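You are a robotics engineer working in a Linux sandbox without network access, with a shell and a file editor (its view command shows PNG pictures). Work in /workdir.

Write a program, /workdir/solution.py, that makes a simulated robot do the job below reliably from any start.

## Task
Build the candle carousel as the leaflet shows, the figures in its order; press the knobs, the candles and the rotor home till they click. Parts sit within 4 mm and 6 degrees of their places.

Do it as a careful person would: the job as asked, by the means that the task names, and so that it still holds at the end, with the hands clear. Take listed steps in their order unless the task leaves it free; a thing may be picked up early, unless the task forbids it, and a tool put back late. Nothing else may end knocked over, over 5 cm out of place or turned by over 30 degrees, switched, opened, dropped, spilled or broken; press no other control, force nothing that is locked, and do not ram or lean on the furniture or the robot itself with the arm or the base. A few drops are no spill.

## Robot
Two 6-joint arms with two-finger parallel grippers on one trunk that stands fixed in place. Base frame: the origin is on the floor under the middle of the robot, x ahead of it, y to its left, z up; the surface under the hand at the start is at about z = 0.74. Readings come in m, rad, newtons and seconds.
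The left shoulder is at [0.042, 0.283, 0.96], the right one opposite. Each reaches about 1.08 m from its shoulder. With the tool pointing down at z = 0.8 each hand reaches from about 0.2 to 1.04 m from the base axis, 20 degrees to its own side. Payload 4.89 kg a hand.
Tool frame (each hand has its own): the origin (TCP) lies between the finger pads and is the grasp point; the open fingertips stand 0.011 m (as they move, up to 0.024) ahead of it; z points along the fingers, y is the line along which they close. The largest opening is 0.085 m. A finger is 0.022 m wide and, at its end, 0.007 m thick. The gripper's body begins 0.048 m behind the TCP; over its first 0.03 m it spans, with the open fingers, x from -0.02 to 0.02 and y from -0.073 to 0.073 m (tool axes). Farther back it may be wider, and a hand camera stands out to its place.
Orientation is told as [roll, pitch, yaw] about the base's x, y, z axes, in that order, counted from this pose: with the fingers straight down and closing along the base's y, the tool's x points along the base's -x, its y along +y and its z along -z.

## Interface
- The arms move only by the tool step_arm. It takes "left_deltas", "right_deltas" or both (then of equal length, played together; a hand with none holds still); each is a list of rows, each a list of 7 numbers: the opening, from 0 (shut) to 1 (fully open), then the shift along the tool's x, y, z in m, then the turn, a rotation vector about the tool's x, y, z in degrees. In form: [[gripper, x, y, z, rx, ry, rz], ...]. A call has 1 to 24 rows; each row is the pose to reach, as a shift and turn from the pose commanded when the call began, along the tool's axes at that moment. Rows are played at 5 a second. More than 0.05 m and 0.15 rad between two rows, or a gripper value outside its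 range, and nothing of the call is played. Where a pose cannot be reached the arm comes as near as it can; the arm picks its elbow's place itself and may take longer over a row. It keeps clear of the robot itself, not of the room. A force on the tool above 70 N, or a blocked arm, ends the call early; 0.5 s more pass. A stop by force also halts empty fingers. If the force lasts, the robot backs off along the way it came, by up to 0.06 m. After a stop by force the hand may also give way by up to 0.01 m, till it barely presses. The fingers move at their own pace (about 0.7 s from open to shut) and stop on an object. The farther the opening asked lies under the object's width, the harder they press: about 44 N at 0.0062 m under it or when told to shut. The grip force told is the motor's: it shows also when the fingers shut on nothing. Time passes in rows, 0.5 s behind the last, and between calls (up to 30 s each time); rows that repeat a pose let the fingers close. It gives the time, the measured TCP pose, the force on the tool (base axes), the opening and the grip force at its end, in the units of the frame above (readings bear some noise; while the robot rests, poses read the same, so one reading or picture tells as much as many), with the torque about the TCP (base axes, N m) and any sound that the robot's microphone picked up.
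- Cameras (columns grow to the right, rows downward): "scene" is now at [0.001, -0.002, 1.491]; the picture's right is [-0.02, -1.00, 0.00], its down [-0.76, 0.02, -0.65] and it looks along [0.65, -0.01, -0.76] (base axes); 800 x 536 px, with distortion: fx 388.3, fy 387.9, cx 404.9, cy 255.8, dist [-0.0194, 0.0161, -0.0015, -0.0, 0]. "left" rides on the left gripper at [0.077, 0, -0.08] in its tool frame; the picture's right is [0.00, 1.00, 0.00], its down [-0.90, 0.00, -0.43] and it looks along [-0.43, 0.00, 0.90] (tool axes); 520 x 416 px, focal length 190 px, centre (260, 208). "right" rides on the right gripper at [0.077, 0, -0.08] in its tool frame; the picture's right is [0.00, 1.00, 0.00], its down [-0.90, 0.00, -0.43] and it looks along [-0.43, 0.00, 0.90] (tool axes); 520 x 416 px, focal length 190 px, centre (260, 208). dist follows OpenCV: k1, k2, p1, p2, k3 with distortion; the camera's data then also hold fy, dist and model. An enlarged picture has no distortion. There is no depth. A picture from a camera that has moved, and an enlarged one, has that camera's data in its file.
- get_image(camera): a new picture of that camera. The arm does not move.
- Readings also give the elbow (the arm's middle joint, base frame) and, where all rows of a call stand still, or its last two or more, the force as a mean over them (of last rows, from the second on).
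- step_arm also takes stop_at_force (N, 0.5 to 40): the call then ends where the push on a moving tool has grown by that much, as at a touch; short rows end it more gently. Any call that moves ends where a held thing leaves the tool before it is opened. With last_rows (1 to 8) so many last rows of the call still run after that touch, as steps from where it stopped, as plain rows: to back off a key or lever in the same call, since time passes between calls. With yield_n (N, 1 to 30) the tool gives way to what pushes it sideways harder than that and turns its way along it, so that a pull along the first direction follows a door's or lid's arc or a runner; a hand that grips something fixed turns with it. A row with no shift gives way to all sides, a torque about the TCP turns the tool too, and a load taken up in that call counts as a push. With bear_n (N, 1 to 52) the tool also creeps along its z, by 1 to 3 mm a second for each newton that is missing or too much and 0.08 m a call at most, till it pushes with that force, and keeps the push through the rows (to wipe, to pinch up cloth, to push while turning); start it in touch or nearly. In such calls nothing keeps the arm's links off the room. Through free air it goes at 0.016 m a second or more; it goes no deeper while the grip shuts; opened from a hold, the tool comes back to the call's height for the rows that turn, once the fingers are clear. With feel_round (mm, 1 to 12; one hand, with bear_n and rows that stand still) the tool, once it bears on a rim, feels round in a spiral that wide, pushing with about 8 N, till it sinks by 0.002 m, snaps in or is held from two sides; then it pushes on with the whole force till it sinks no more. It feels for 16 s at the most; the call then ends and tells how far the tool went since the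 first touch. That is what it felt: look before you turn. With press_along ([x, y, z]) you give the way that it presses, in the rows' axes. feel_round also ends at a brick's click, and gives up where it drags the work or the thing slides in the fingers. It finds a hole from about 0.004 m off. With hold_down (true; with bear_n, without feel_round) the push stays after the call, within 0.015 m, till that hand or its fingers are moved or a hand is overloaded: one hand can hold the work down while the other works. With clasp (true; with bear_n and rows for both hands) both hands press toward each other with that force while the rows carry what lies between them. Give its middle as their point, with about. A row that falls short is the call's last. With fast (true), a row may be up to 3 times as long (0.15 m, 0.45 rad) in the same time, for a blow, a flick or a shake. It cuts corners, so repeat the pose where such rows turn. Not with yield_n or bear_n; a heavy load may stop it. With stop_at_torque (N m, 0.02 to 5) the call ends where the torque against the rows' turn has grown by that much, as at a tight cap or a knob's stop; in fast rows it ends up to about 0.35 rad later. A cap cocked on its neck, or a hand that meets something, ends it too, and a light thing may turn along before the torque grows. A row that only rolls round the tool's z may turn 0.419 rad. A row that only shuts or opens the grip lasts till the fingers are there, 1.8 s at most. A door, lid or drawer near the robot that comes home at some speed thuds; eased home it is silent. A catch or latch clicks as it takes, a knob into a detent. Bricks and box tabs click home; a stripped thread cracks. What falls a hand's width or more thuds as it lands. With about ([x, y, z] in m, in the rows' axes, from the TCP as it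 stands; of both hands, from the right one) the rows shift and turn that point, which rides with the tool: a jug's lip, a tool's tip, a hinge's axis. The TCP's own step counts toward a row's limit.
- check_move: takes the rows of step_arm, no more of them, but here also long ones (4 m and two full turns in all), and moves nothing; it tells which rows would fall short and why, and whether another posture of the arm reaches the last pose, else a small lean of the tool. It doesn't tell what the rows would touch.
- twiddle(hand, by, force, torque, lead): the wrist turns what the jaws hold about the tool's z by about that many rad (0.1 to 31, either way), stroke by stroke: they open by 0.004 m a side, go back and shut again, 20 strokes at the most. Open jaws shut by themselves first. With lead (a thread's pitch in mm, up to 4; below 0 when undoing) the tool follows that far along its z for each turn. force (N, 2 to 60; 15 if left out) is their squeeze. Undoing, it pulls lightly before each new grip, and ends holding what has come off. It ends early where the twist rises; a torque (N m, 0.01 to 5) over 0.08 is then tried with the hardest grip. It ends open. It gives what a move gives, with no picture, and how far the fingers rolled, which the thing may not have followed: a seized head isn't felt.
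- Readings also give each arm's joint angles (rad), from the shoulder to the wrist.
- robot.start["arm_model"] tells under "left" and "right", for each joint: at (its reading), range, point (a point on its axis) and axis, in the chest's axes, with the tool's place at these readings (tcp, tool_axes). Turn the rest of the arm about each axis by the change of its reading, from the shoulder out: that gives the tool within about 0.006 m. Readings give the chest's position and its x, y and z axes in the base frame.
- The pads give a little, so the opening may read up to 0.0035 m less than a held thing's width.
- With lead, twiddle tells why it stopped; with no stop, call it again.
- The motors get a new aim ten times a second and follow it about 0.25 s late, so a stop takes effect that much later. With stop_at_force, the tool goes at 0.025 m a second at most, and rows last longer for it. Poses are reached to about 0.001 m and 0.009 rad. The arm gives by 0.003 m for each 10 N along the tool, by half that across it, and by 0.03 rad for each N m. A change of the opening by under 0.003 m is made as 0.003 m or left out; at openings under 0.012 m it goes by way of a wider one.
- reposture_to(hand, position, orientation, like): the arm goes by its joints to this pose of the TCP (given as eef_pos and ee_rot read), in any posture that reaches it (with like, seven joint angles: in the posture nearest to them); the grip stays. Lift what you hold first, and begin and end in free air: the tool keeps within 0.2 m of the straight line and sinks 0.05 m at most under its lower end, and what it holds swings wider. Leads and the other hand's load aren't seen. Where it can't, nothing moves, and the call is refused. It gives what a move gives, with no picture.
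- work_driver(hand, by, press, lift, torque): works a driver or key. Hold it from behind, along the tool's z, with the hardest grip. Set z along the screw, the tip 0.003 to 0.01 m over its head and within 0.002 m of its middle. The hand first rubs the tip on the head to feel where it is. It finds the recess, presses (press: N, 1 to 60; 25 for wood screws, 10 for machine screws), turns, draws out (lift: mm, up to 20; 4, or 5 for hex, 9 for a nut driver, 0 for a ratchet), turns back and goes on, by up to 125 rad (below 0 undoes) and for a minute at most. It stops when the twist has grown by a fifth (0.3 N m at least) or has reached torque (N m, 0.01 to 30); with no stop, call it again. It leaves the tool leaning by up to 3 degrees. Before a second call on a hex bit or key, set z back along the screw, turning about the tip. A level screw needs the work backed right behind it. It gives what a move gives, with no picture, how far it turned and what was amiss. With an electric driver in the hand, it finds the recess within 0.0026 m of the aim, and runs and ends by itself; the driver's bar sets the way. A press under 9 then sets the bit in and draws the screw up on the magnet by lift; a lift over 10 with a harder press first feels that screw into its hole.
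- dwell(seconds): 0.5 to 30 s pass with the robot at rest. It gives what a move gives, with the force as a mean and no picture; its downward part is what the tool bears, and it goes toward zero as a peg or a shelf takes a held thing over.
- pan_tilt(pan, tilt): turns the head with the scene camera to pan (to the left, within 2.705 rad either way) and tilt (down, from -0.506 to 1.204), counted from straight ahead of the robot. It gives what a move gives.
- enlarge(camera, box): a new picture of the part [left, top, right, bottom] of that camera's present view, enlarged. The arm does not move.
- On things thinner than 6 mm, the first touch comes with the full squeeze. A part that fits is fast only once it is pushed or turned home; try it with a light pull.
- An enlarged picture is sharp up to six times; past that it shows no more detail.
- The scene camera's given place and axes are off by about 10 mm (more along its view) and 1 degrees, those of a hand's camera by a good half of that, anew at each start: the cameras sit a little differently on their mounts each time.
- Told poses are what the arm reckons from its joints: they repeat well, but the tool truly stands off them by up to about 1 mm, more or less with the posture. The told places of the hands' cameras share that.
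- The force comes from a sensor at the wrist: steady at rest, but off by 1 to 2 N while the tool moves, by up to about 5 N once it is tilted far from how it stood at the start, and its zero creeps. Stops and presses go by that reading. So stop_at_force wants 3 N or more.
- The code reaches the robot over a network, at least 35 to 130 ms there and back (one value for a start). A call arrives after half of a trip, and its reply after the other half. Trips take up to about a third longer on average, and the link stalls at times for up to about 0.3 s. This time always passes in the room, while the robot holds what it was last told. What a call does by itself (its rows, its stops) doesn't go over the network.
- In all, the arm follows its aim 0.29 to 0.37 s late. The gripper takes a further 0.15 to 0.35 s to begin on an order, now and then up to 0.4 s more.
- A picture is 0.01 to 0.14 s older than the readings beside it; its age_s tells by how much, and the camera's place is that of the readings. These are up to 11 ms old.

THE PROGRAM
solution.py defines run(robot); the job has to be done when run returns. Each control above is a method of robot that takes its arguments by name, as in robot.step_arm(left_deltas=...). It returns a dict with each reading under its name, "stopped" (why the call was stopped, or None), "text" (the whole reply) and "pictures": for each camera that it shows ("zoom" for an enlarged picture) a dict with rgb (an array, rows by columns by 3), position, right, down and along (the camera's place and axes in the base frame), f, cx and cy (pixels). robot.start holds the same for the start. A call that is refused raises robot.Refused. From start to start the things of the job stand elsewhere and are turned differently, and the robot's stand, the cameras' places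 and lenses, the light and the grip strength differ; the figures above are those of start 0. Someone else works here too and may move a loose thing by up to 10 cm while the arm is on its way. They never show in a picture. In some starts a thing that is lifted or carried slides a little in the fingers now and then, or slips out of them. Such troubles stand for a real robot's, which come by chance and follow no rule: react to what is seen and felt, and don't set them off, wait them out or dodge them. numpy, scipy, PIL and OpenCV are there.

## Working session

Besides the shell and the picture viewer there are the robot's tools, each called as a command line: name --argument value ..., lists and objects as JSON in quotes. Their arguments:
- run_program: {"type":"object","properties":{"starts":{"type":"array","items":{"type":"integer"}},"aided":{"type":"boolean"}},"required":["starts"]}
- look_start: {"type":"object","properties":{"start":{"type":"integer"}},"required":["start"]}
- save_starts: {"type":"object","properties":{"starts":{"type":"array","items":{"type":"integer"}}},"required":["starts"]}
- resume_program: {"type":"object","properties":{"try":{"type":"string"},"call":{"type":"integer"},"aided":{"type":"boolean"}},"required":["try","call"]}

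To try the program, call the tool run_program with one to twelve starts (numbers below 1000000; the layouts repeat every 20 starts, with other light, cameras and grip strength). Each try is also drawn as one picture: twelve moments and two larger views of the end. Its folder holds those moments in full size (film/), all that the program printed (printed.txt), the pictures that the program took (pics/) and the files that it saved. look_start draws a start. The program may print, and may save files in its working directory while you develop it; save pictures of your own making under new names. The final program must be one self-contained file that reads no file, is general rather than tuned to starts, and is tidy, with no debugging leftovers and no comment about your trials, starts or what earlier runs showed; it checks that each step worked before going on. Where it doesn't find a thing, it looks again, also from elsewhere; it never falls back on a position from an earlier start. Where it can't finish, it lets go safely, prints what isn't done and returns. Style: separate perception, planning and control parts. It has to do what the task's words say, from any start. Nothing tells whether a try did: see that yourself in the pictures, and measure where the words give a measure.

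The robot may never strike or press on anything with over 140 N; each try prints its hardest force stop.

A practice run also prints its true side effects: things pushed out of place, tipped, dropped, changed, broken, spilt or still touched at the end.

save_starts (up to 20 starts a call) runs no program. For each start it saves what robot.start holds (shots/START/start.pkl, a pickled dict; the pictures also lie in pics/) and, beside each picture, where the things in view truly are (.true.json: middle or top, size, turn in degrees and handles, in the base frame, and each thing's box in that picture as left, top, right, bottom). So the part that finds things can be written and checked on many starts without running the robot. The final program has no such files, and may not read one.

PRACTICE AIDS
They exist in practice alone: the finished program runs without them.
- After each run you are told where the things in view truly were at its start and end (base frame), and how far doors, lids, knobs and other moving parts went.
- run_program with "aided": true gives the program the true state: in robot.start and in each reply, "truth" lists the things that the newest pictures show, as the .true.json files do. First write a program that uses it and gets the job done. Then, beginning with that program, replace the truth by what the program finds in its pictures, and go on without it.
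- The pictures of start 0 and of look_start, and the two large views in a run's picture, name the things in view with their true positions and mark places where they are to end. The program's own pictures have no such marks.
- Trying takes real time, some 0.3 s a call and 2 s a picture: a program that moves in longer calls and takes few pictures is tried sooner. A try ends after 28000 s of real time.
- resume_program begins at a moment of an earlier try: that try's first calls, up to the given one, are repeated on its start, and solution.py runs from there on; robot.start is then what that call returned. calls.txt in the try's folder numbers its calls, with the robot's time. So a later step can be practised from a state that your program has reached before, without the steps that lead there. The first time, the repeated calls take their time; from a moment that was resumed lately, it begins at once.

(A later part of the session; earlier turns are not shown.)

```bash
cd /workdir && cat src/skills.py
```

```text
from arm import *
# ======================================================================================
# Control, part 2: getting about and looking.
# ======================================================================================

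SURVEY_HEIGHT, BUILD_HEIGHT = 1.15, 0.23
SURVEY_STOPS = ((0.47, 0.36, -20, 0), (0.76, 0.36, 5, 10), (0.80, 0.08, 30, 12),
                (0.62, 0.15, 75, 0), (0.50, 0.05, 15, 0))
SURVEY_BOXES = ([20, 0, 307, 230], [213, 0, 500, 230])
PARKING_PLACE = np.array([0.38, 0.62, 1.2])

# Ways to look at a spot: the hand's yaw and tilt (degrees), and where the spot is from the camera (m, tool axes).
CALIBRATION_LOOKS = ((-60, 20, (-0.03, 0, 0.2)), (0, 0, (-0.025, 0, 0.17)), (0, 35, (-0.035, 0, 0.24)),
                     (60, 10, (-0.025, 0, 0.17)), (120, 20, (-0.03, 0, 0.2)))
INSPECTION_LOOKS = ((-70, 25, (-0.04, 0, 0.26)), (-10, 40, (-0.04, 0, 0.26)), (50, 35, (-0.04, 0, 0.26)),
                    (110, 25, (-0.04, 0, 0.26)), (0, -20, (0.04, 0, 0.26)))
CLOSE_LOOKS = ((-90, 20, (-0.04, 0, 0.18)), (0, 20, (-0.04, 0, 0.18)), (90, 20, (-0.04, 0, 0.18)),
               (0, -35, (0.02, 0, 0.18)))
ALL_ROUND_LOOKS = ((0, 30, (-0.04, 0, 0.28)), (0, 0, (-0.04, 0.17, 0.25)), (0, -15, (0.05, 0, 0.27)),
                   (0, 0, (-0.04, -0.17, 0.25)))


class Lookout:
    """Moves the arms through the room, one at a time, and keeps the scene up to date."""

    def __init__(self, robot):
        self.arms = [Arm(robot, "right"), Arm(robot, "left")]
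        self.scene, self.ready, self.surveys, self.just_inspected = None, False, 0, False

    @property
    def sidestep(self):
        """A shift that differs from one survey to the next, so that each looks from elsewhere."""
        return np.array([0.62, 0.41, 0]) * self.surveys % 1 * (-0.05, 0.05, 0)

    def room(self, arm):
        opening = arm.width if arm.load else arm.opening
        return Room(self.scene.obstacles(), self.scene.floor, arm.kinematics, opening, arm.load, self.scene.headroom)

    def travel(self, arm, goal):
        for other in self.arms:
            if other is not arm:
                self.park(other)
        route = self.room(arm).route(arm.aim, goal)
        if route is None:
            raise Trouble("there is no clear route")
        arm.parked = False
        arm.move(*route)

    def park(self, arm):
        if not arm.parked:
            place = make_pose(PARKING_PLACE * (1, arm.kinematics.side, 1), tool_axes(0))
            route = self.room(arm).route(arm.aim, place) if self.scene else None
            arm.move(*(route or [at_height(arm.aim, max(SURVEY_HEIGHT, arm.aim[2, 3]))] * 3 + [place]))
            arm.parked = True

    def draw_back(self, arm):
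        """Takes the hand, with its load, slowly up and out of the work; from the rim of its reach, inward as well."""
        tops = self.room(arm).tops(arm.aim)
        if not tops:
            arm.feel(at_height(arm.aim, max(SURVEY_HEIGHT - 0.05, arm.aim[2, 3])), 5 * MM, 15)
            middle = make_pose((0.55, 0.25 * arm.kinematics.side, SURVEY_HEIGHT), tool_axes(hand_angles(arm.aim)[0]))
            arm.feel(between(arm.aim, middle, 0.4), 5 * MM, 15)
            return
        top = next((top for top in tops if top[2, 3] > self.scene.floor + BUILD_HEIGHT), tops[-1])
        if top[2, 3] > arm.aim[2, 3]:
            arm.feel(top, 5 * MM, 15)

    def survey(self):
        """Views that cover the table, from high above it."""
        views, shift = [], self.sidestep
        self.surveys += 1
        for arm, other in (self.arms[::-1], self.arms):
            self.park(other)
            if self.scene:
                self.park(arm)
            arm.opening, arm.parked, side = FULL_OPENING, False, arm.kinematics.side
            arm.move(at_height(arm.aim, max(SURVEY_HEIGHT, arm.aim[2, 3])))
            for x, y, yaw, tilt in SURVEY_STOPS:
                place = ((x, y, SURVEY_HEIGHT) + shift) * (1, side, 1)
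                arm.move(make_pose(place, tool_axes(side * yaw * DEG, tilt * DEG)))
                views += [arm.view(box) for box in SURVEY_BOXES]
        return views

    def look_around(self, arm, points, looks):
        """Views of some points from several sides, each from as near as there is room."""
        views, middle = [], (points.min(axis=0) + points.max(axis=0)) / 2
        if not arm.load:
            arm.set_fingers(FULL_OPENING)
        room = self.room(arm)
        for yaw, tilt, sight in looks:
            axes = tool_axes(-arm.kinematics.side * yaw * DEG, tilt * DEG)
            for scale in np.arange(1, 2, 0.15):
                tool = make_pose(middle - axes @ (arm.camera.mount[:3, 3] + scale * np.array(sight)), axes)
                if room.is_roomy(tool) and room.route(arm.aim, tool):
                    self.travel(arm, tool)
                    views.append(arm.look_at(points, 5 * MM))
                    break
        return views

    def look_about(self, arm, place, radius):
        """Wide views of the table around a place."""
        middle = np.r_[place[:2], self.scene.floor] + self.sidestep
        return self.look_around(arm, middle + circle(radius, 0), ALL_ROUND_LOOKS)

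    def look_over(self, arm, tool, rise, *sights):
        """Goes to the lookout over a tool pose; gives it, and views of each (points, room) from both its sides."""
        lookouts = self.room(arm).lookouts(tool, rise)
        if lookouts is None:
            raise Trouble("there is no room to look")
        top, (first, second) = lookouts
        self.travel(arm, first)
        views = [arm.look_at(*sight) for sight in sights]
        arm.move(second)
        return top, views + [arm.look_at(*sight) for sight in sights]

    def get_ready(self):
        """Finds the base, then the true mounts of both cameras, and with their help the parts."""
        views = self.survey()
        base = find_base([arm.camera for arm in self.arms], views)
        if base is None:
            raise Trouble("the base was not found")
        self.scene = Scene(base)
        self.scene.take_stock(views)
        for arm in self.arms:
            base = recalibrate(self.look_around(arm, base.cloud, CALIBRATION_LOOKS), base)
            if base.quality < 0.7:
                raise Trouble("the close views of the base do not agree")
        self.scene = Scene(base)
        self.scene.take_stock(views)
        self.ready = True

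    def measure_build(self, steps, views):
        """Measures the base and the parts of these steps; they must be found, unless an inspection has just done so."""
        if self.scene.measure_base(views) is False and not self.just_inspected:
            raise Trouble("the base is not where it was")
        for step in steps:
            if self.scene.measure_built(step, views) is False and not self.just_inspected:
                raise Trouble(f"the {step.kind.name} is not where it was put")
        self.just_inspected = False

    def find_tip(self, arm):
        """Measures how the spindle leans; this has to be done ahead, for the rotor in the hand will hide it."""
        self.measure_build([SPINDLE_STEP], self.look_around(arm, self.scene.build_cloud, INSPECTION_LOOKS))


# ======================================================================================
# Control, part 3: taking parts and putting them in.
# ======================================================================================

TOUCH_FORCE, SEAT_FORCE, GRIP_PRESS_FORCE, TOP_PRESS_FORCE = 4, 6, 30, 50
LIGHT_PUSH, GUIDING_PUSH = 1.4, 6
HOVER, GRIP_DOUBT = 2.5 * MM, 3.5 * MM
HOPS, MISSES_PER_GRIP = 16, 3

# How far outside its peg a figure is aimed, try by try: a peg that is pushed down swings outward, into the hole.
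OUTWARD_AIMS = np.array([0.9, 0.9, 1.8, 0.2, 2.6, 1.3]) * MM


def supports_of(step):
    """The steps whose parts show where this step's part has to go."""
    if step.kind is CROSSBAR:
        return [SPINDLE_STEP, *POST_STEPS]
    return [SPINDLE_STEP, TURNTABLE_STEP] if step.host is TURNTABLE_STEP else [step.host] * bool(step.host)


def tool_for(arm, pose, goal, height=0.0):
    """The tool's pose with its load this high over a pose, and turned about its axis to be most like `goal`."""
    spin = heading((inverse(pose) @ goal)[:3, 0])
    if arm.load.kind is CROSSBAR:
        spin -= wrap(spin, np.pi)
    return pose @ upright(UP * height, spin) @ inverse(arm.load.pose)


class Builder(Lookout):
    def build(self, step):
        """Does one step of the leaflet, or what is left of it, and checks the result."""
        if step not in self.scene.built:
            transfer = self.fetch(step)
            self.put_in(transfer.arm, step, transfer.goal)
            self.check(transfer.arm, step)
        if step.clicks and step not in self.scene.pressed:
            self.check(self.press_from_above(step), step)

    # ---- taking and setting down

    def fetch(self, step):
        """Gets a part for this step into a hand, held so that it can be put in; gives the way to its seat."""
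        stagings = 0
        for _ in range(6):
            arm = next((arm for arm in self.arms if arm.load), None)
            if arm:
                promising = arm.load.kind is step.kind and arm.misses < MISSES_PER_GRIP
                transfer = promising and TransferPlanner([arm], self.scene, arm.carried).to_seat(step)
                if transfer:
                    return transfer
                self.put_away(arm)
            parts = self.scene.in_the_way(step) or self.scene.loose_ones(step.kind)
            if not parts:
                raise Trouble(f"no {step.kind.name} was found", next(iter(self.scene.last_seen(step.kind)), None))
            transfer = least_awkward(self.plan(part, step, stagings) for part in parts)
            if transfer is None:
                raise Trouble(f"there is no way to get at the {step.kind.name}", parts[0])
            if step is ROTOR_STEP and transfer.to_seat:
                self.find_tip(transfer.arm)
            if self.take(transfer) and not transfer.to_seat:
                self.set_down(transfer.arm, transfer.goal)
                stagings += 1
        raise Trouble(f"the {step.kind.name} could not be taken")

    def plan(self, part, step, stagings):
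        """A transfer of a part straight to its seat, or first to an open place if it is awkward to get at; or None."""
        planner = TransferPlanner(self.arms, self.scene, part)
        direct, may_stage = planner.to_seat(step), stagings < 1 + (lies(part.pose) and not stays_lying(part))
        if direct and (direct.cost < AWKWARD or not may_stage):
            return direct
        return min(filter(None, (direct, planner.to_open_place(step))), key=lambda each: each.cost, default=None)

    def take(self, transfer):
        """Looks at a part from close by and takes it; tells False if it lies too far off for this transfer."""
        scene, part, arm, grasp = self.scene, transfer.part, transfer.arm, transfer.grasp
        arm.opening, arm.target = grasp.opening, part.pose @ grasp.pick
        top, views = self.look_over(arm, arm.target, LOOK_RISE, (part.cloud, 12 * MM))
        others = scene.near(part.middle, 0.2, part)
        seen = measure_resting(part, views, others, scene.floor)
        if seen.quality < SEEN:
            self.draw_back(arm)
            views = self.look_around(arm, part.cloud, CLOSE_LOOKS)
            seen, arm.opening = measure_resting(part, views, others, scene.floor), grasp.opening
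            self.travel(arm, top)
        if seen.quality < SEEN:
            scene.refuted.append(part.middle)
            raise Trouble(f"the {part.kind.name} is not where it was", part)
        expected = part.pose
        scene.correct(part, nearest_turn(seen, expected))
        if drift(part.kind, expected, part.pose) > 4 * MM or strays(arm.target, part.pose @ grasp.pick):
            return False
        self.reach_for(arm, part, part.pose @ grasp.pick, top)
        last_view = arm.look_at(part.cloud, 5 * MM)
        if fit(part, [last_view], table_freedom(part, MM), others=others).quality < 0.6 * seen.quality:
            raise Trouble(f"the {part.kind.name} has been moved", part)
        part.pose = fit(part, [*views, last_view], table_freedom(part, MM), others=others).pose
        self.grip(arm, part, grasp)
        way = UP if is_on_side(part) or is_on_edge(part) else part.pose[:3, 2]
        arm.feel(shifted(arm.aim, way * (0.04 if part.kind.wheel else 0.025)), 5 * MM, 12)
        return True

    def reach_for(self, arm, part, pick, top):
        """Brings the open fingers down around a part; if it lies, they may touch what it lies on."""
        arm.move(at_height(pick, top[2, 3]))
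        if not arm.feel(pick, 5 * MM, TOUCH_FORCE):
            if not lies(part.pose) or (arm.pose - pick)[2, 3] > 4 * MM:
                raise Trouble("the fingers met something", part)
            arm.play([at_height(pick, arm.pose[2, 3] + 1 * MM)])

    def grip(self, arm, part, grasp):
        arm.set_fingers(0)
        if abs(arm.width - grasp.width) > GRIP_DOUBT:
            arm.set_fingers(grasp.opening)
            raise Trouble(f"the fingers missed the {part.kind.name}", part)
        self.scene.loose.remove(part)
        arm.load_width, arm.target, arm.misses = arm.width, None, 0
        pads = transform(inverse(part.pose) @ arm.pose, UP * 15 * MM)
        held = Thing(part.kind, inverse(arm.pose) @ part.pose)
        arm.load = Thing(part.kind, settled_in_hand(held, UP * np.clip(pads[2], 0, part.kind.height)))
        arm.load = measure_gripped(arm.load, arm.look_at(arm.carried.cloud, 5 * MM, through_load=True))
        arm.taken_from = arm.carried.pose

    def check_load(self, arm):
        """Looks whether the part has slid in the fingers, and allows for it; tells by how much.

        If it has slid out of sight, it will be set down and taken anew.
        """
        before, seen = arm.load, measure_held(arm.load, arm.look_at(arm.carried.cloud, 10 * MM, through_load=True))
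        if seen.quality < 0.45:
            arm.misses = MISSES_PER_GRIP
            return np.inf
        arm.load = seen
        return drift(before.kind, before.pose, seen.pose)

    def let_go(self, arm, push=0.0):
        """Eases off, opens a little and draws off; gives the part as it was left."""
        arm.ease_off(push)
        part, arm.load, arm.target = arm.carried, None, None
        arm.set_fingers(arm.width + RELEASE_PLAY)
        arm.move(shifted(arm.aim, -0.06 * arm.aim[:3, 2] if part.kind is TURNTABLE else UP * 0.03), stride=0.01)
        return part

    def set_down(self, arm, goal):
        planned = goal @ inverse(arm.load.pose)
        self.travel(arm, shifted(planned, UP * LOOK_RISE))
        self.check_load(arm)
        tool = goal @ inverse(arm.load.pose)
        if strays(planned, tool) and self.room(arm).crowding(tool) == np.inf:
            raise Trouble(f"the {arm.load.kind.name} slid in the fingers")
        arm.move(shifted(tool, UP * 0.03))
        arm.feel(shifted(tool, UP * 4 * MM), 5 * MM, TOUCH_FORCE)
        arm.feel(shifted(tool, -UP * 3 * MM), 1 * MM, TOUCH_FORCE)
        part = self.let_go(arm)
        self.scene.loose.insert(0, part)
        if lies(part.pose) and part.kind is not KNOB:
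            self.scene.confirm(part, self.look_around(arm, part.cloud, CLOSE_LOOKS))

    def put_away(self, arm):
        """Sets the load down in an open place, or else where it was taken from."""
        transfer = TransferPlanner([arm], self.scene, arm.carried).to_open_place()
        self.set_down(arm, transfer.goal if transfer else arm.taken_from)

    # ---- putting in

    def put_in(self, arm, step, goal):
        """Brings the held part over its seat, turned like `goal`, lowers it home and lets it go."""
        scene, arm.target = self.scene, goal @ inverse(arm.load.pose)
        gates, _ = gates_of(scene, step)
        top, views = self.look_over(arm, arm.target, rise_for(step), (scene.build_cloud, 5 * MM),
                                    (transform(*gates[0])[None], 25 * MM))
        self.measure_build(supports_of(step), views)
        if np.linalg.norm((scene.seat(step) - goal)[:3, 3]) > 10 * MM:
            raise Trouble(f"the place for the {step.kind.name} has moved")
        near = tool_for(arm, gates_of(scene, step)[0][0][0], goal, 0.015)
        arm.move(at_height(near, top[2, 3]), near, stride=0.02)
        if self.check_load(arm) > 3 * MM:
            raise Trouble(f"the {step.kind.name} slid in the fingers")
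        arm.clicked = False
        if step in FIGURE_STEPS:
            self.watch_peg(arm, step, views)
            self.lower_figure(arm, step, goal)
        else:
            self.lower(arm, step, goal)
        if step is SPINDLE_STEP:
            self.wedge_bearing(arm, inverse(arm.load.pose), about_z(-15 * DEG) @ scene.front)
        scene.built[step] = self.let_go(arm, 3 * MM * step.clicks)
        if step is TURNTABLE_STEP:
            scene.built[step].pose = nearest_turn(scene.built[step], scene.seat(step))
        if step is CROSSBAR_STEP:
            scene.move(SPINDLE_STEP, scene.seat(SPINDLE_STEP))
        if step in FIGURE_STEPS:
            scene.built[step].pose = scene.seat(step)
            self.watch_peg(arm, step)
        if step.clicks and arm.clicked:
            scene.pressed[step] = True

    def lower(self, arm, step, goal):
        """Lowers a part through its gates till it is felt to sit; presses it if it is to click."""
        (gates, seat), aside = gates_of(self.scene, step), np.zeros(3)
        for gate, point in gates:
            aside = self.thread(arm, step, goal, gate, point, aside)
        seat = shifted(seat, aside)
        if arm.feel(tool_for(arm, seat, goal, 2.5 * MM), 3 * MM, SEAT_FORCE):
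            arm.feel(tool_for(arm, seat, goal, -4 * MM), 1 * MM, SEAT_FORCE)
        if (inverse(seat) @ arm.carried.pose)[2, 3] > min(0.6 * step.depth, 8) * MM:
            raise Trouble(f"the {step.kind.name} does not go down")
        if step.clicks:
            self.press(arm, GRIP_PRESS_FORCE, 2 * MM)

    def thread(self, arm, step, goal, gate, point, expected):
        """Feels a point of the part past a tip or a mouth, trying aside if it catches; gives how far aside.

        A crossbar that catches may swing between the pads at a push too light to be felt, so it is watched.
        """
        search = HoleSearch(expected, (1 + 2 * arm.misses) * MM)
        way = -gate[:3, 2] * (HOVER + (5.5 if step.clicks else 3.5) * MM)
        push = LIGHT_PUSH if step.kind in (TURNTABLE, CROSSBAR) else GUIDING_PUSH
        for _ in range(HOPS):
            aside = search.best_spot()
            above = tool_for(arm, shifted(gate, aside), goal, HOVER)
            free = arm.feel(above, 3 * MM, TOUCH_FORCE)
            if free:
                arm.steady(above, transform(arm.load.pose, point))
            start, free = arm.aim, free and arm.sink(way, push)
            search.rule_out(transform(arm.carried.pose, point) - transform(gate, point))
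            if not (step.kind is CROSSBAR and self.check_load(arm) > 2 * MM) and free:
                return aside + np.cross(unit(way), np.cross((arm.aim - start)[:3, 3], unit(way)))
            arm.play([at_height(arm.aim, above[2, 3] + 0.5 * MM)])
        raise Trouble(f"the {step.kind.name} does not go in")

    def wedge_bearing(self, arm, hold, side):
        """hold: the tool's pose in the frame of the spindle that it holds."""
        poses = [pose @ hold for pose in wedging(self.scene, arm.pose @ inverse(hold), side)]
        arm.play(rows_along([arm.aim, *poses], 2 * MM))

    def lower_figure(self, arm, step, goal):
        """Lowers a figure onto its peg. The turntable gives way to a push too light to be felt, so it is watched."""
        for outward in OUTWARD_AIMS:
            for height in (5 * MM, HOVER):
                seat, hub = self.scene.seat(step), transform(self.scene.built[step.host].pose, 6 * MM * UP)
                seat = shifted(seat, outward * unit(seat[:3, 3] - hub))
                above = tool_for(arm, seat, goal, PEG.height + height)
                arm.move(above, stride=5 * MM)
                tipped = self.watch_peg(arm, step)
            arm.steady(above, arm.load.pose[:3, 3])
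            rest, free, gap = min(tipped, 0.7 * MM), True, np.inf
            while free and gap > 1.6 * MM:
                free = arm.sink(-seat[:3, 2] * 1.25 * MM, LIGHT_PUSH)
                sunk = rest - self.watch_peg(arm, step)
                gap = (inverse(self.scene.seat(step)) @ arm.carried.pose)[2, 3]
                free &= sunk < (1.5 if gap > PEG.height - 1.2 * MM else 3) * MM
            if gap < 6 * MM:
                return self.ease_down(arm, step, min(gap, 1.6 * MM))
            arm.move(at_height(arm.aim, above[2, 3] + 3 * MM), stride=2 * MM)
            self.watch_peg(arm, step)
        raise Trouble(f"the {step.kind.name} does not go on its peg")

    def ease_down(self, arm, step, gap):
        """Sets a figure flush and lets the turntable take its weight gently: if it swung over, it might keel over."""
        scene, figure = self.scene, arm.carried.pose
        swing, axis = tipping(scene, [*scene.figures, step]), scene.built[TURNTABLE_STEP].pose[:3, 2]
        flush = nudged(figure, np.r_[-axis * (gap - 0.6 * MM), np.cross(figure[:3, 2], axis)])
        arm.move(swing @ flush @ inverse(figure) @ arm.aim, stride=1 * MM)
        scene.move(SPINDLE_STEP, swing @ scene.built[SPINDLE_STEP].pose)
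        self.watch_peg(arm, step)

    def watch_peg(self, arm, step, earlier_views=()):
        tipped = self.scene.measure_peg(step, [*earlier_views, arm.look_at(self.scene.built[step.host].cloud, 5 * MM)])
        if tipped is None:
            raise Trouble("the turntable is not where it was")
        return tipped

    def press(self, arm, force, travel):
        """Pushes straight down, a little harder each time, till it clicks or that force or travel is reached."""
        lowest = arm.pose[2, 3] - travel
        for _ in range(20):
            if arm.clicked or arm.force[2] > force or arm.pose[2, 3] < lowest:
                return
            arm.play(rows_along([arm.aim, shifted(arm.aim, -UP * 1.5 * MM)], 1.01 * MM))

    def press_from_above(self, step):
        """Presses a part home with the shut fingertips; gives the arm that did it."""
        found = TransferPlanner(self.arms, self.scene, self.scene.built[step]).onto_top()
        if found is None:
            raise Trouble(f"there is no room to press the {step.kind.name}")
        arm, tool = found
        arm.opening, arm.clicked = 0.0, False
        self.travel(arm, shifted(tool, UP * 0.02))
        arm.feel(shifted(tool, -UP * 4 * MM), 2 * MM, TOUCH_FORCE)
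        self.press(arm, TOP_PRESS_FORCE, 10 * MM)
        self.scene.pressed[step] = arm.clicked
        arm.move(shifted(tool, UP * 0.015), stride=0.01)
        return arm

    def check(self, arm, step):
        """Looks whether the part of this step is home."""
        scene = self.scene
        _, views = self.look_over(arm, arm.aim, 0.025, (scene.build_cloud, 5 * MM), (scene.built[step].cloud, 10 * MM))
        self.measure_build([each for each in supports_of(step) if each is not BEARING_STEP], views)
        found = scene.measure_built(step, views, proud=True)
        if not (found and scene.is_home(step) or found is not False and scene.pressed.get(step)):
            raise Trouble(f"the {step.kind.name} is not home")
        scene.settle(step)

    # ---- setting built parts right

    def take_hold(self, step, transfer):
        """Shuts the fingers on a built part; tells whether they have it."""
        if transfer is None:
            raise Trouble(f"there is no way to get at the {step.kind.name}")
        arm, grasp, part = transfer.arm, transfer.grasp, transfer.part
        arm.opening, arm.target = grasp.opening, part.pose @ grasp.pick
        top, views = self.look_over(arm, arm.target, LOOK_RISE, (part.cloud, 12 * MM))
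        self.measure_build([step], views)
        self.reach_for(arm, part, part.pose @ grasp.pick, top)
        arm.set_fingers(0)
        return abs(arm.width - grasp.width) < GRIP_DOUBT

    def leave_hold(self, transfer):
        """Opens the fingers and lifts the hand off a built part; gives its arm."""
        arm = transfer.arm
        arm.target = None
        arm.set_fingers(transfer.grasp.opening)
        arm.move(shifted(arm.aim, UP * LOOK_RISE), stride=0.01)
        return arm

    def right_spindle(self):
        """Swings a keeled-over spindle up again, with all that it carries; gives the arm that did it."""
        scene, spindle = self.scene, self.scene.built[SPINDLE_STEP]
        transfer = TransferPlanner(self.arms, scene, spindle).up_again()
        if self.take_hold(SPINDLE_STEP, transfer):
            arm, hold = transfer.arm, transfer.grasp.hold
            start, end = (pose @ make_pose(UP * 2 * MM) for pose in (spindle.pose, transfer.goal))
            if arm.play([between(start, end, share) @ hold for share in np.linspace(0, 1, ROWS_PER_CALL)]):
                arm.feel(shifted(arm.aim, -UP * 5 * MM), 1 * MM, TOUCH_FORCE)
                self.wedge_bearing(arm, hold, unit(spindle.pose[:3, 2] * (1, 1, 0)))
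                scene.move(BEARING_STEP, scene.seat(BEARING_STEP))
                scene.move(SPINDLE_STEP, transfer.goal)
                scene.checked -= set(FIGURE_STEPS)
        return self.leave_hold(transfer)

    def right_rotor(self):
        """Brings a rotor that stands too far aside nearer to the base's axis; gives the arm that did it."""
        transfer = TransferPlanner(self.arms, self.scene, self.scene.built[ROTOR_STEP]).in_place()
        if self.take_hold(ROTOR_STEP, transfer):
            arm, hold = transfer.arm, transfer.grasp.hold
            poses = [pose @ hold for pose in centring(self.scene, arm.pose @ inverse(hold))]
            arm.play(rows_along([arm.aim, *poses], 1 * MM))
        return self.leave_hold(transfer)
```

```bash
cd /workdir && sed -n 1,330p src/planner.py
```

```text
from kinematics import *
# ======================================================================================
# Planning, part 2: free room and routes.
# ======================================================================================

LINK_RADIUS = 0.045
WRIST_RADIUS, WRIST_START, WRIST_END = 0.039, -0.096, -0.2
SIGHT_LINE = np.linspace((0.077, 0, -0.08), (0.02, 0, -0.005), 10)
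TOUCHING = 0.5 * MM
TRAVEL_ROOM = 12 * MM
DETOURS = ((0.6, 0.1, 1.08), (0.5, 0.25, 1.15), (0.6, 0.1, 1.22), (0.7, 0.3, 1.15))


def rows_along(corners, stride, swing=0.13):
    """Poses from the first corner through the others, at most `stride` m and `swing` rad apart."""
    poses = []
    for start, end in zip(corners, corners[1:]):
        step = inverse(start) @ end
        count = int(max(np.linalg.norm(step[:3, 3]) / stride, np.linalg.norm(turn_vector(step[:3, :3])) / swing)) + 1
        poses += [between(start, end, (k + 1) / count) for k in range(count)]
    return poses


def at_height(pose, height):
    return shifted(pose, UP * (height - pose[2, 3]))


def hand_angles(tool):
    return Rotation.from_matrix(tool[:3, :3] @ tool_axes(0)).as_euler("ZXY")


def strays(planned, tool):
    """Whether a tool pose lies too far from the planned one for the plan to hold."""
    return np.any(np.linalg.norm(offset(planned, tool).reshape(2, 3), axis=1) > (6 * MM, 8 * DEG))


def righted(tool):
    """A pose somewhat higher, with the fingers straight down."""
    return make_pose(tool[:3, 3] + UP * 0.06, tool_axes(hand_angles(tool)[0]))


def glides(start, end):
    """Straight ways between two tool poses, with the hand turning the short and the long way round."""
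    first, last = hand_angles(start), hand_angles(end)
    short = wrap(last - first)
    for change in (short, short - (np.copysign(2 * np.pi, short[0]), 0, 0)):
        count = int(max(np.linalg.norm((end - start)[:3, 3]) / 0.035, np.linalg.norm(change) / 0.125)) + 1
        yield [make_pose((start + share * (end - start))[:3, 3],
                         Rotation.from_euler("ZXY", first + share * change).as_matrix() @ tool_axes(0))
               for share in np.linspace(0, 1, count + 1)]


class Room:
    """The free room for one arm with a given opening and load (a thing in the tool's frame).

    headroom: how far the hand has to stay over the floor.
    """

    def __init__(self, obstacles, floor, kinematics, opening, load=None, headroom=0.0):
        self.obstacles, self.floor, self.kinematics, self.headroom = obstacles, floor, kinematics, headroom
        blocks, extras = zip(*hand_blocks(round(opening, 3)))
        self.middles, self.halves = np.array([(block.middle, block.half) for block in blocks]).transpose(1, 0, 2)
        self.vertices = np.array([block.vertices for block in blocks])
        self.extras = np.array([*extras, 4 * MM, 15 * MM])
        self.load = None if load is None else load.cloud[::len(load.cloud) // 200 + 1]

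    def gaps(self, tool, links, reaching_down):
        """How far each piece of the hand, the wrist and the arm stays from everything else.

        Fingers that are `reaching_down` may end close over the table or over a thing.
        """
        near = self.obstacles.query_ball_point(transform(tool, (0, 0, -0.085)), 0.15)
        points = np.vstack([self.obstacles.data[near], UP * 9])
        local = transform(inverse(tool), points)
        soles = transform(tool, self.vertices)[..., 2].min(axis=1)
        excess = np.maximum(np.abs(local[:, None] - self.middles) - self.halves, 0)
        distances = np.sqrt(np.einsum("ijk,ijk->ij", excess, excess))
        finger = (self.extras[:-2] == 0) & reaching_down
        distances[finger & (points[:, 2:] < soles - TOUCHING)] = 1
        hand = np.minimum(distances.min(axis=0), np.where(finger, 1, soles - self.floor - self.headroom))
        wrist = np.hypot(np.maximum(np.hypot(*local[:, :2].T) - WRIST_RADIUS, 0),
                         local[:, 2] - np.clip(local[:, 2], WRIST_END, WRIST_START)).min()
        arm = min(self.obstacles.query(links, distance_upper_bound=0.1)[0].min(), links[:, 2].min() - self.floor)
        return np.r_[hand, wrist, arm - LINK_RADIUS]

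    def is_blind(self, tool):
        """Whether something stands between the camera and the fingers."""
        return self.obstacles.query(transform(tool, SIGHT_LINE), distance_upper_bound=9 * MM)[0].min() < np.inf

    def crowding(self, tool):
        """A cost that grows as the arm comes close to things or to its limits; infinite if it meets either."""
        posture = self.kinematics.posture(tool)
        if posture is None:
            return np.inf
        gaps = self.gaps(tool, posture[1], True)
        if gaps.min() < TOUCHING:
            return np.inf
        strain = 3 * np.exp(-self.kinematics.leeway(posture[0]) / 0.05)
        return np.exp((self.extras - gaps) / (3 * MM)).sum() + strain + 1.5 * self.is_blind(tool)

    def is_roomy(self, tool):
        """Whether the arm and its load stay well clear of everything."""
        posture = self.kinematics.posture(tool)
        if posture is None:
            return False
        if self.load is not None:
            load = transform(tool, self.load)
            gap = min(self.obstacles.query(load, distance_upper_bound=0.05)[0].min(), load[:, 2].min() - self.floor)
            if gap < 1.5 * TRAVEL_ROOM:
                return False
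        return np.all(self.gaps(tool, posture[1], False) > TRAVEL_ROOM + self.extras)

    def lookouts(self, tool, rise):
        """The lowest roomy pose at least `rise` over this one, and two beside it for a look from both sides."""
        for height in tool[2, 3] + rise + np.arange(0, 0.3, 0.015):
            top = at_height(tool, height)
            if self.is_roomy(top):
                for sides in ((-1, 1), (-2, 0), (2, 0)):
                    poses = [shifted(top, side * 0.035 * tool[:3, 1]) for side in sides]
                    if all(self.is_roomy(between(top, pose, share)) for pose in poses for share in (0.5, 1)):
                        return top, poses
        return None

    def tops(self, tool):
        """The roomy poses that are reached by going straight up from this one, which may be among things."""
        shaft = (shifted(tool, UP * rise) for rise in np.arange(0, 0.4, 0.012))
        shaft = itertools.dropwhile(lambda pose: not self.is_roomy(pose), shaft)
        shaft = itertools.takewhile(lambda pose: self.crowding(pose) < np.inf, shaft)
        return list(filter(self.is_roomy, list(shaft)[::3]))

    def glide(self, starts, ends):
        """The lowest straight and roomy way from one of the starts to one of the ends, or None.

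        It lingers at both ends, so that the arm cuts no corner.
        """
        for start, end in sorted(itertools.product(starts, ends), key=lambda pair: pair[0][2, 3] + pair[1][2, 3]):
            for poses in glides(start, end):
                postures = [self.kinematics.posture(pose) for pose in poses]
                if None in postures or np.abs(np.diff([joints for joints, _ in postures], axis=0)).max() > 0.6:
                    continue
                if all(map(self.is_roomy, poses)):
                    return [start, start, *poses, end, end]
        return None

    def route(self, start, goal):
        """Poses that lead up from the start, across and down to the goal, if need be by detours; or None."""
        exits, entries = self.tops(start), self.tops(goal)
        if not (exits and entries):
            return None
        stations = [exits, [righted(exits[0])], [righted(entries[0])], entries]
        stations += [[make_pose((x, self.kinematics.side * y, z), tool_axes(0))] for x, y, z in DETOURS]
        detours = range(4, len(stations))
        leg = functools.cache(lambda first, second: self.glide(stations[first], stations[second]))
        for vias in ((), (1,), (2,), (1, 2), *((k,) for k in detours), *((1, k, 2) for k in detours)):
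            pairs = list(zip((0, *vias), (*vias, 3)))
            if all(leg(*pair) for pair in pairs):
                return [*(pose for pair in pairs for pose in leg(*pair)), goal]
        return None


# ======================================================================================
# Planning, part 3: how to hold a part so that it can be both taken and put in.
# ======================================================================================

GRASP_PLAY = 10 * MM
RELEASE_PLAY = 7 * MM
TIP_ROOM = 1.5 * MM
LOOK_RISE = 0.06
AWKWARD = 3.0
SPINS = np.arange(0, 360, 15) * DEG
HANDY_AREA = np.array([(0.38, -0.4), (0.74, 0.4)])
HANDY_REACH = 0.48


@dataclass
class Grip:
    """Where a part is held: its width there and the height of the pads' lowest corner on it (mm).

    tilts: the angles (degrees) that the fingers may make with its axis when it stands;
    lower_soles: where else it may be held when it lies.
    """
    width: float
    sole: float
    tilts: tuple = (0, 15, 30, -15)
    lower_soles: tuple = ()

    def tool_pose(self, tilt, inset=None):
        """The tool's pose in the part's frame; the part's axis passes `inset` mm inside that corner."""
        inset = np.interp(abs(tilt), (0, 15, 40), (11, 6, 4)) if inset is None else inset
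        axes, side = tool_axes(0, tilt * DEG), np.copysign(1, tilt)
        corner = np.array([-side * inset, 0, self.sole]) * MM
        return make_pose(corner - axes @ (side * 11 * MM, 0, finger_reach(self.width * MM)), axes)


FIGURE_GRIP = Grip(24, 2, (0, 15, 25, 35, 45, -15, -30))
GRIPS = {BEARING: Grip(20, 8), SPINDLE: Grip(6, 130, lower_soles=(100, 70, 40)),
         TURNTABLE: Grip(17.5, 7.5, (35, 42, 50)), GNOME: FIGURE_GRIP, SNOWMAN: FIGURE_GRIP, FIR: FIGURE_GRIP,
         POST: Grip(16.5, 88, lower_soles=(62, 36)), CROSSBAR: Grip(24, 2, (0, 15, -15)), KNOB: Grip(18, 2),
         CANDLE: Grip(14, 34, lower_soles=(20,)), ROTOR: Grip(16, 24, (0, 15, -15))}


@dataclass(eq=False)
class Grasp:
    """The tool's pose in a part's frame as the fingers shut (`pick`) and once they have it (`hold`).

    slant: how much wider the part is between the fingers before they have turned it flush.
    """
    pick: np.ndarray
    hold: np.ndarray
    width: float
    cost: float
    slant: float = 0.0

    @property
    def opening(self):
        return self.width + self.slant + GRASP_PLAY

    @property
    def is_endwise(self):
        return abs(self.hold[2, 1]) > 0.7


def off_the_table(part, tool, width):
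    """A tool pose in the part's frame, drawn back till the open fingers clear the table; and by how much."""
    corners = np.vstack([block.vertices for block, extra in hand_blocks(round(width + GRASP_PLAY, 3)) if not extra])
    world = part.pose @ tool
    sunk = part.cloud[:, 2].min() + TIP_ROOM - transform(world, corners)[:, 2].min()
    back = max(sunk, 0) / max(-world[2, 2], 1e-3)
    return tool @ make_pose(-back * UP), back


def width_between_pads(kind, tool):
    x, y, z = transform(inverse(tool), kind.cloud).T
    return 2 * np.abs(y[(np.abs(x) < 11 * MM) & (z < finger_reach(0))]).max(initial=0)


def standing_grasps(grip):
    """From any side. An upright hand is liked, with the camera on the side that sees the work."""
    for tilt, spin in itertools.product(grip.tilts, SPINS):
        hold = upright((0, 0, 0), spin) @ grip.tool_pose(tilt)
        yield Grasp(hold, hold, grip.width * MM, 0.4 * (tilt < 0) + 0.006 * abs(tilt))


def headstand_grasps(part):
    """So far aslant that the part can be laid on its side."""
    over = make_pose(UP * part.kind.height, END_OVER_END)
    for grasp in standing_grasps(replace(GRIPS[part.kind], sole=3, tilts=(45, -45))):
        yield replace(grasp, pick=over @ grasp.pick, hold=over @ grasp.hold)


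def bar_grasps(part):
    """Across the middle of the bar; if the hand leans aside, the bar tips flush with the pads."""
    grip = GRIPS[part.kind]
    for tilt, spin, roll in itertools.product(grip.tilts, (0, np.pi), (0, -4, 4, -8, 8)):
        tipped = make_pose(axes=turn([roll * DEG, 0, 0]))
        pick, _ = off_the_table(part, tipped @ upright((0, 0, 0), spin) @ grip.tool_pose(tilt), grip.width * MM)
        cost = 0.4 * (tilt < 0) + 0.01 * abs(tilt) + 0.15 * abs(roll)
        yield Grasp(pick, inverse(tipped) @ pick, grip.width * MM, cost)


def lying_grasps(part):
    """Across a part that lies on its side, with the fingers as deep as the table lets them."""
    grip, down = GRIPS[part.kind], heading(-part.pose[2, :2])
    for rank, sole in enumerate((grip.sole, *grip.lower_soles)):
        height = transform(part.pose, UP * (sole + 11) * MM)[2] - part.cloud[:, 2].min()
        depth = np.clip(height / MM, grip.width / 2, max(grip.width / 2, 9)) - TIP_ROOM / MM
        for tilt, side, roll in itertools.product((90, 80, 70, 60, 45), (1, -1), (0, -8, 8, -15, 15)):
            tool = replace(grip, sole=sole).tool_pose(side * tilt, 22 * np.cos(tilt * DEG) - depth)
            tool = upright((0, 0, 0), down + (90 - 90 * side + roll) * DEG) @ tool
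            hold, back = off_the_table(part, tool, grip.width * MM)
            bite = depth - back / MM
            cost = 0.4 * (side < 0) + 0.012 * (90 - tilt) + 0.3 * back / MM + 0.1 * rank + 4 * np.exp(-bite / 1.8)
            if bite > 2:
                yield Grasp(hold, hold, grip.width * MM, cost)


def endwise_grasps(part):
    """A short part that lies on its side, by its two ends: good only for moving it over the table."""
    for tilt, yaw in itertools.product((0, 15, 30, -15, -30), (-np.pi / 2, np.pi / 2)):
        axes = tool_axes(heading(part.pose[:3, 2]) + yaw, tilt * DEG)
        hold, _ = off_the_table(part, inverse(part.pose) @ make_pose(part.middle, axes), part.kind.height)
        yield Grasp(hold, hold, part.kind.height, 0.5 + 0.02 * abs(tilt))


def freeing_grasps(part):
    """Anywhere across a part that lies close beside something, even askew: good only for moving it over the table."""
    kind, along = part.kind, unit(part.pose[:3, 2] * (1, 1, 0))
    twists = [(0, 0), (15, 0), (-15, 0), (0, 15), (0, -15)] + [(0, 35), (0, -35)] * int(kind.height < 0.07)
    spots = np.linspace(3 * MM, kind.height - 3 * MM, int(kind.height / 0.013) + 2)
    for spot, tilt, yaw, (roll, skew) in itertools.product(spots, (0, 20, -20, 40, -40), (0, np.pi), twists):
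        axes, point = turn(along * roll * DEG) @ tool_axes(heading(along) + yaw, tilt * DEG), make_pose(spot * UP)
        hold = inverse(part.pose) @ make_pose(transform(part.pose, spot * UP) - 0.014 * axes[:, 2], axes)
        askew = point @ make_pose(axes=turn(part.pose[2, :3] * skew * DEG)) @ inverse(point)
        hold, _ = off_the_table(part, hold, width_between_pads(kind, hold))
        width = width_between_pads(kind, hold)
        if transform(inverse(hold), spot * UP)[2] < finger_reach(width) - 1.5 * MM:
            cost = 0.5 + 0.01 * abs(tilt) + 0.02 * abs(roll) + 0.06 * abs(skew) + 10 * abs(spot - kind.height / 2)
            yield Grasp(askew @ hold, hold, width, cost, max(width_between_pads(kind, askew @ hold) - width, 0))


def prying_grasps(part):
    """From more sides and more aslant, for a part that stands close beside something."""
    grip = GRIPS[part.kind]
    for sole, tilt, spin in itertools.product((grip.sole, grip.sole + 5), range(-60, 61, 15), np.arange(0, 360, 7.5)):
        hold = upright((0, 0, 0), spin * DEG) @ replace(grip, sole=sole).tool_pose(tilt)
        yield Grasp(hold, hold, grip.width * MM, 0.5 + 0.01 * abs(tilt) + 0.1 * (sole - grip.sole))


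def rough_bar_grasps(part):
    """Anywhere along a bar, and by its faces if it stands on its edge: good only for laying it out."""
    grip, underside, side = GRIPS[CROSSBAR], np.eye(4), np.sign(part.pose[2, 1])
    if is_on_edge(part):
        grip, underside = Grip(10, 6), make_pose(np.array([0, -12 * side, 5]) * MM, turn([-side * np.pi / 2, 0, 0]))
    for along, tilt, spin in itertools.product(range(-60, 61, 20), range(-45, 46, 15), (0, np.pi)):
        hold = underside @ upright((along * MM, 0, 0), spin) @ grip.tool_pose(tilt)
        yield Grasp(hold, hold, grip.width * MM, 0.5 + 0.01 * abs(tilt) + 0.02 * abs(along))


def is_on_edge(part):
    return part.kind is CROSSBAR and abs(part.pose[2, 1]) > abs(part.pose[2, 2])


def is_on_side(part):
    """Whether a slim, round part lies."""
    return lies(part.pose) and not part.kind.symmetry


def grasps_of(part):
    if part.kind is CROSSBAR:
        return [] if is_on_edge(part) else list(bar_grasps(part))
```

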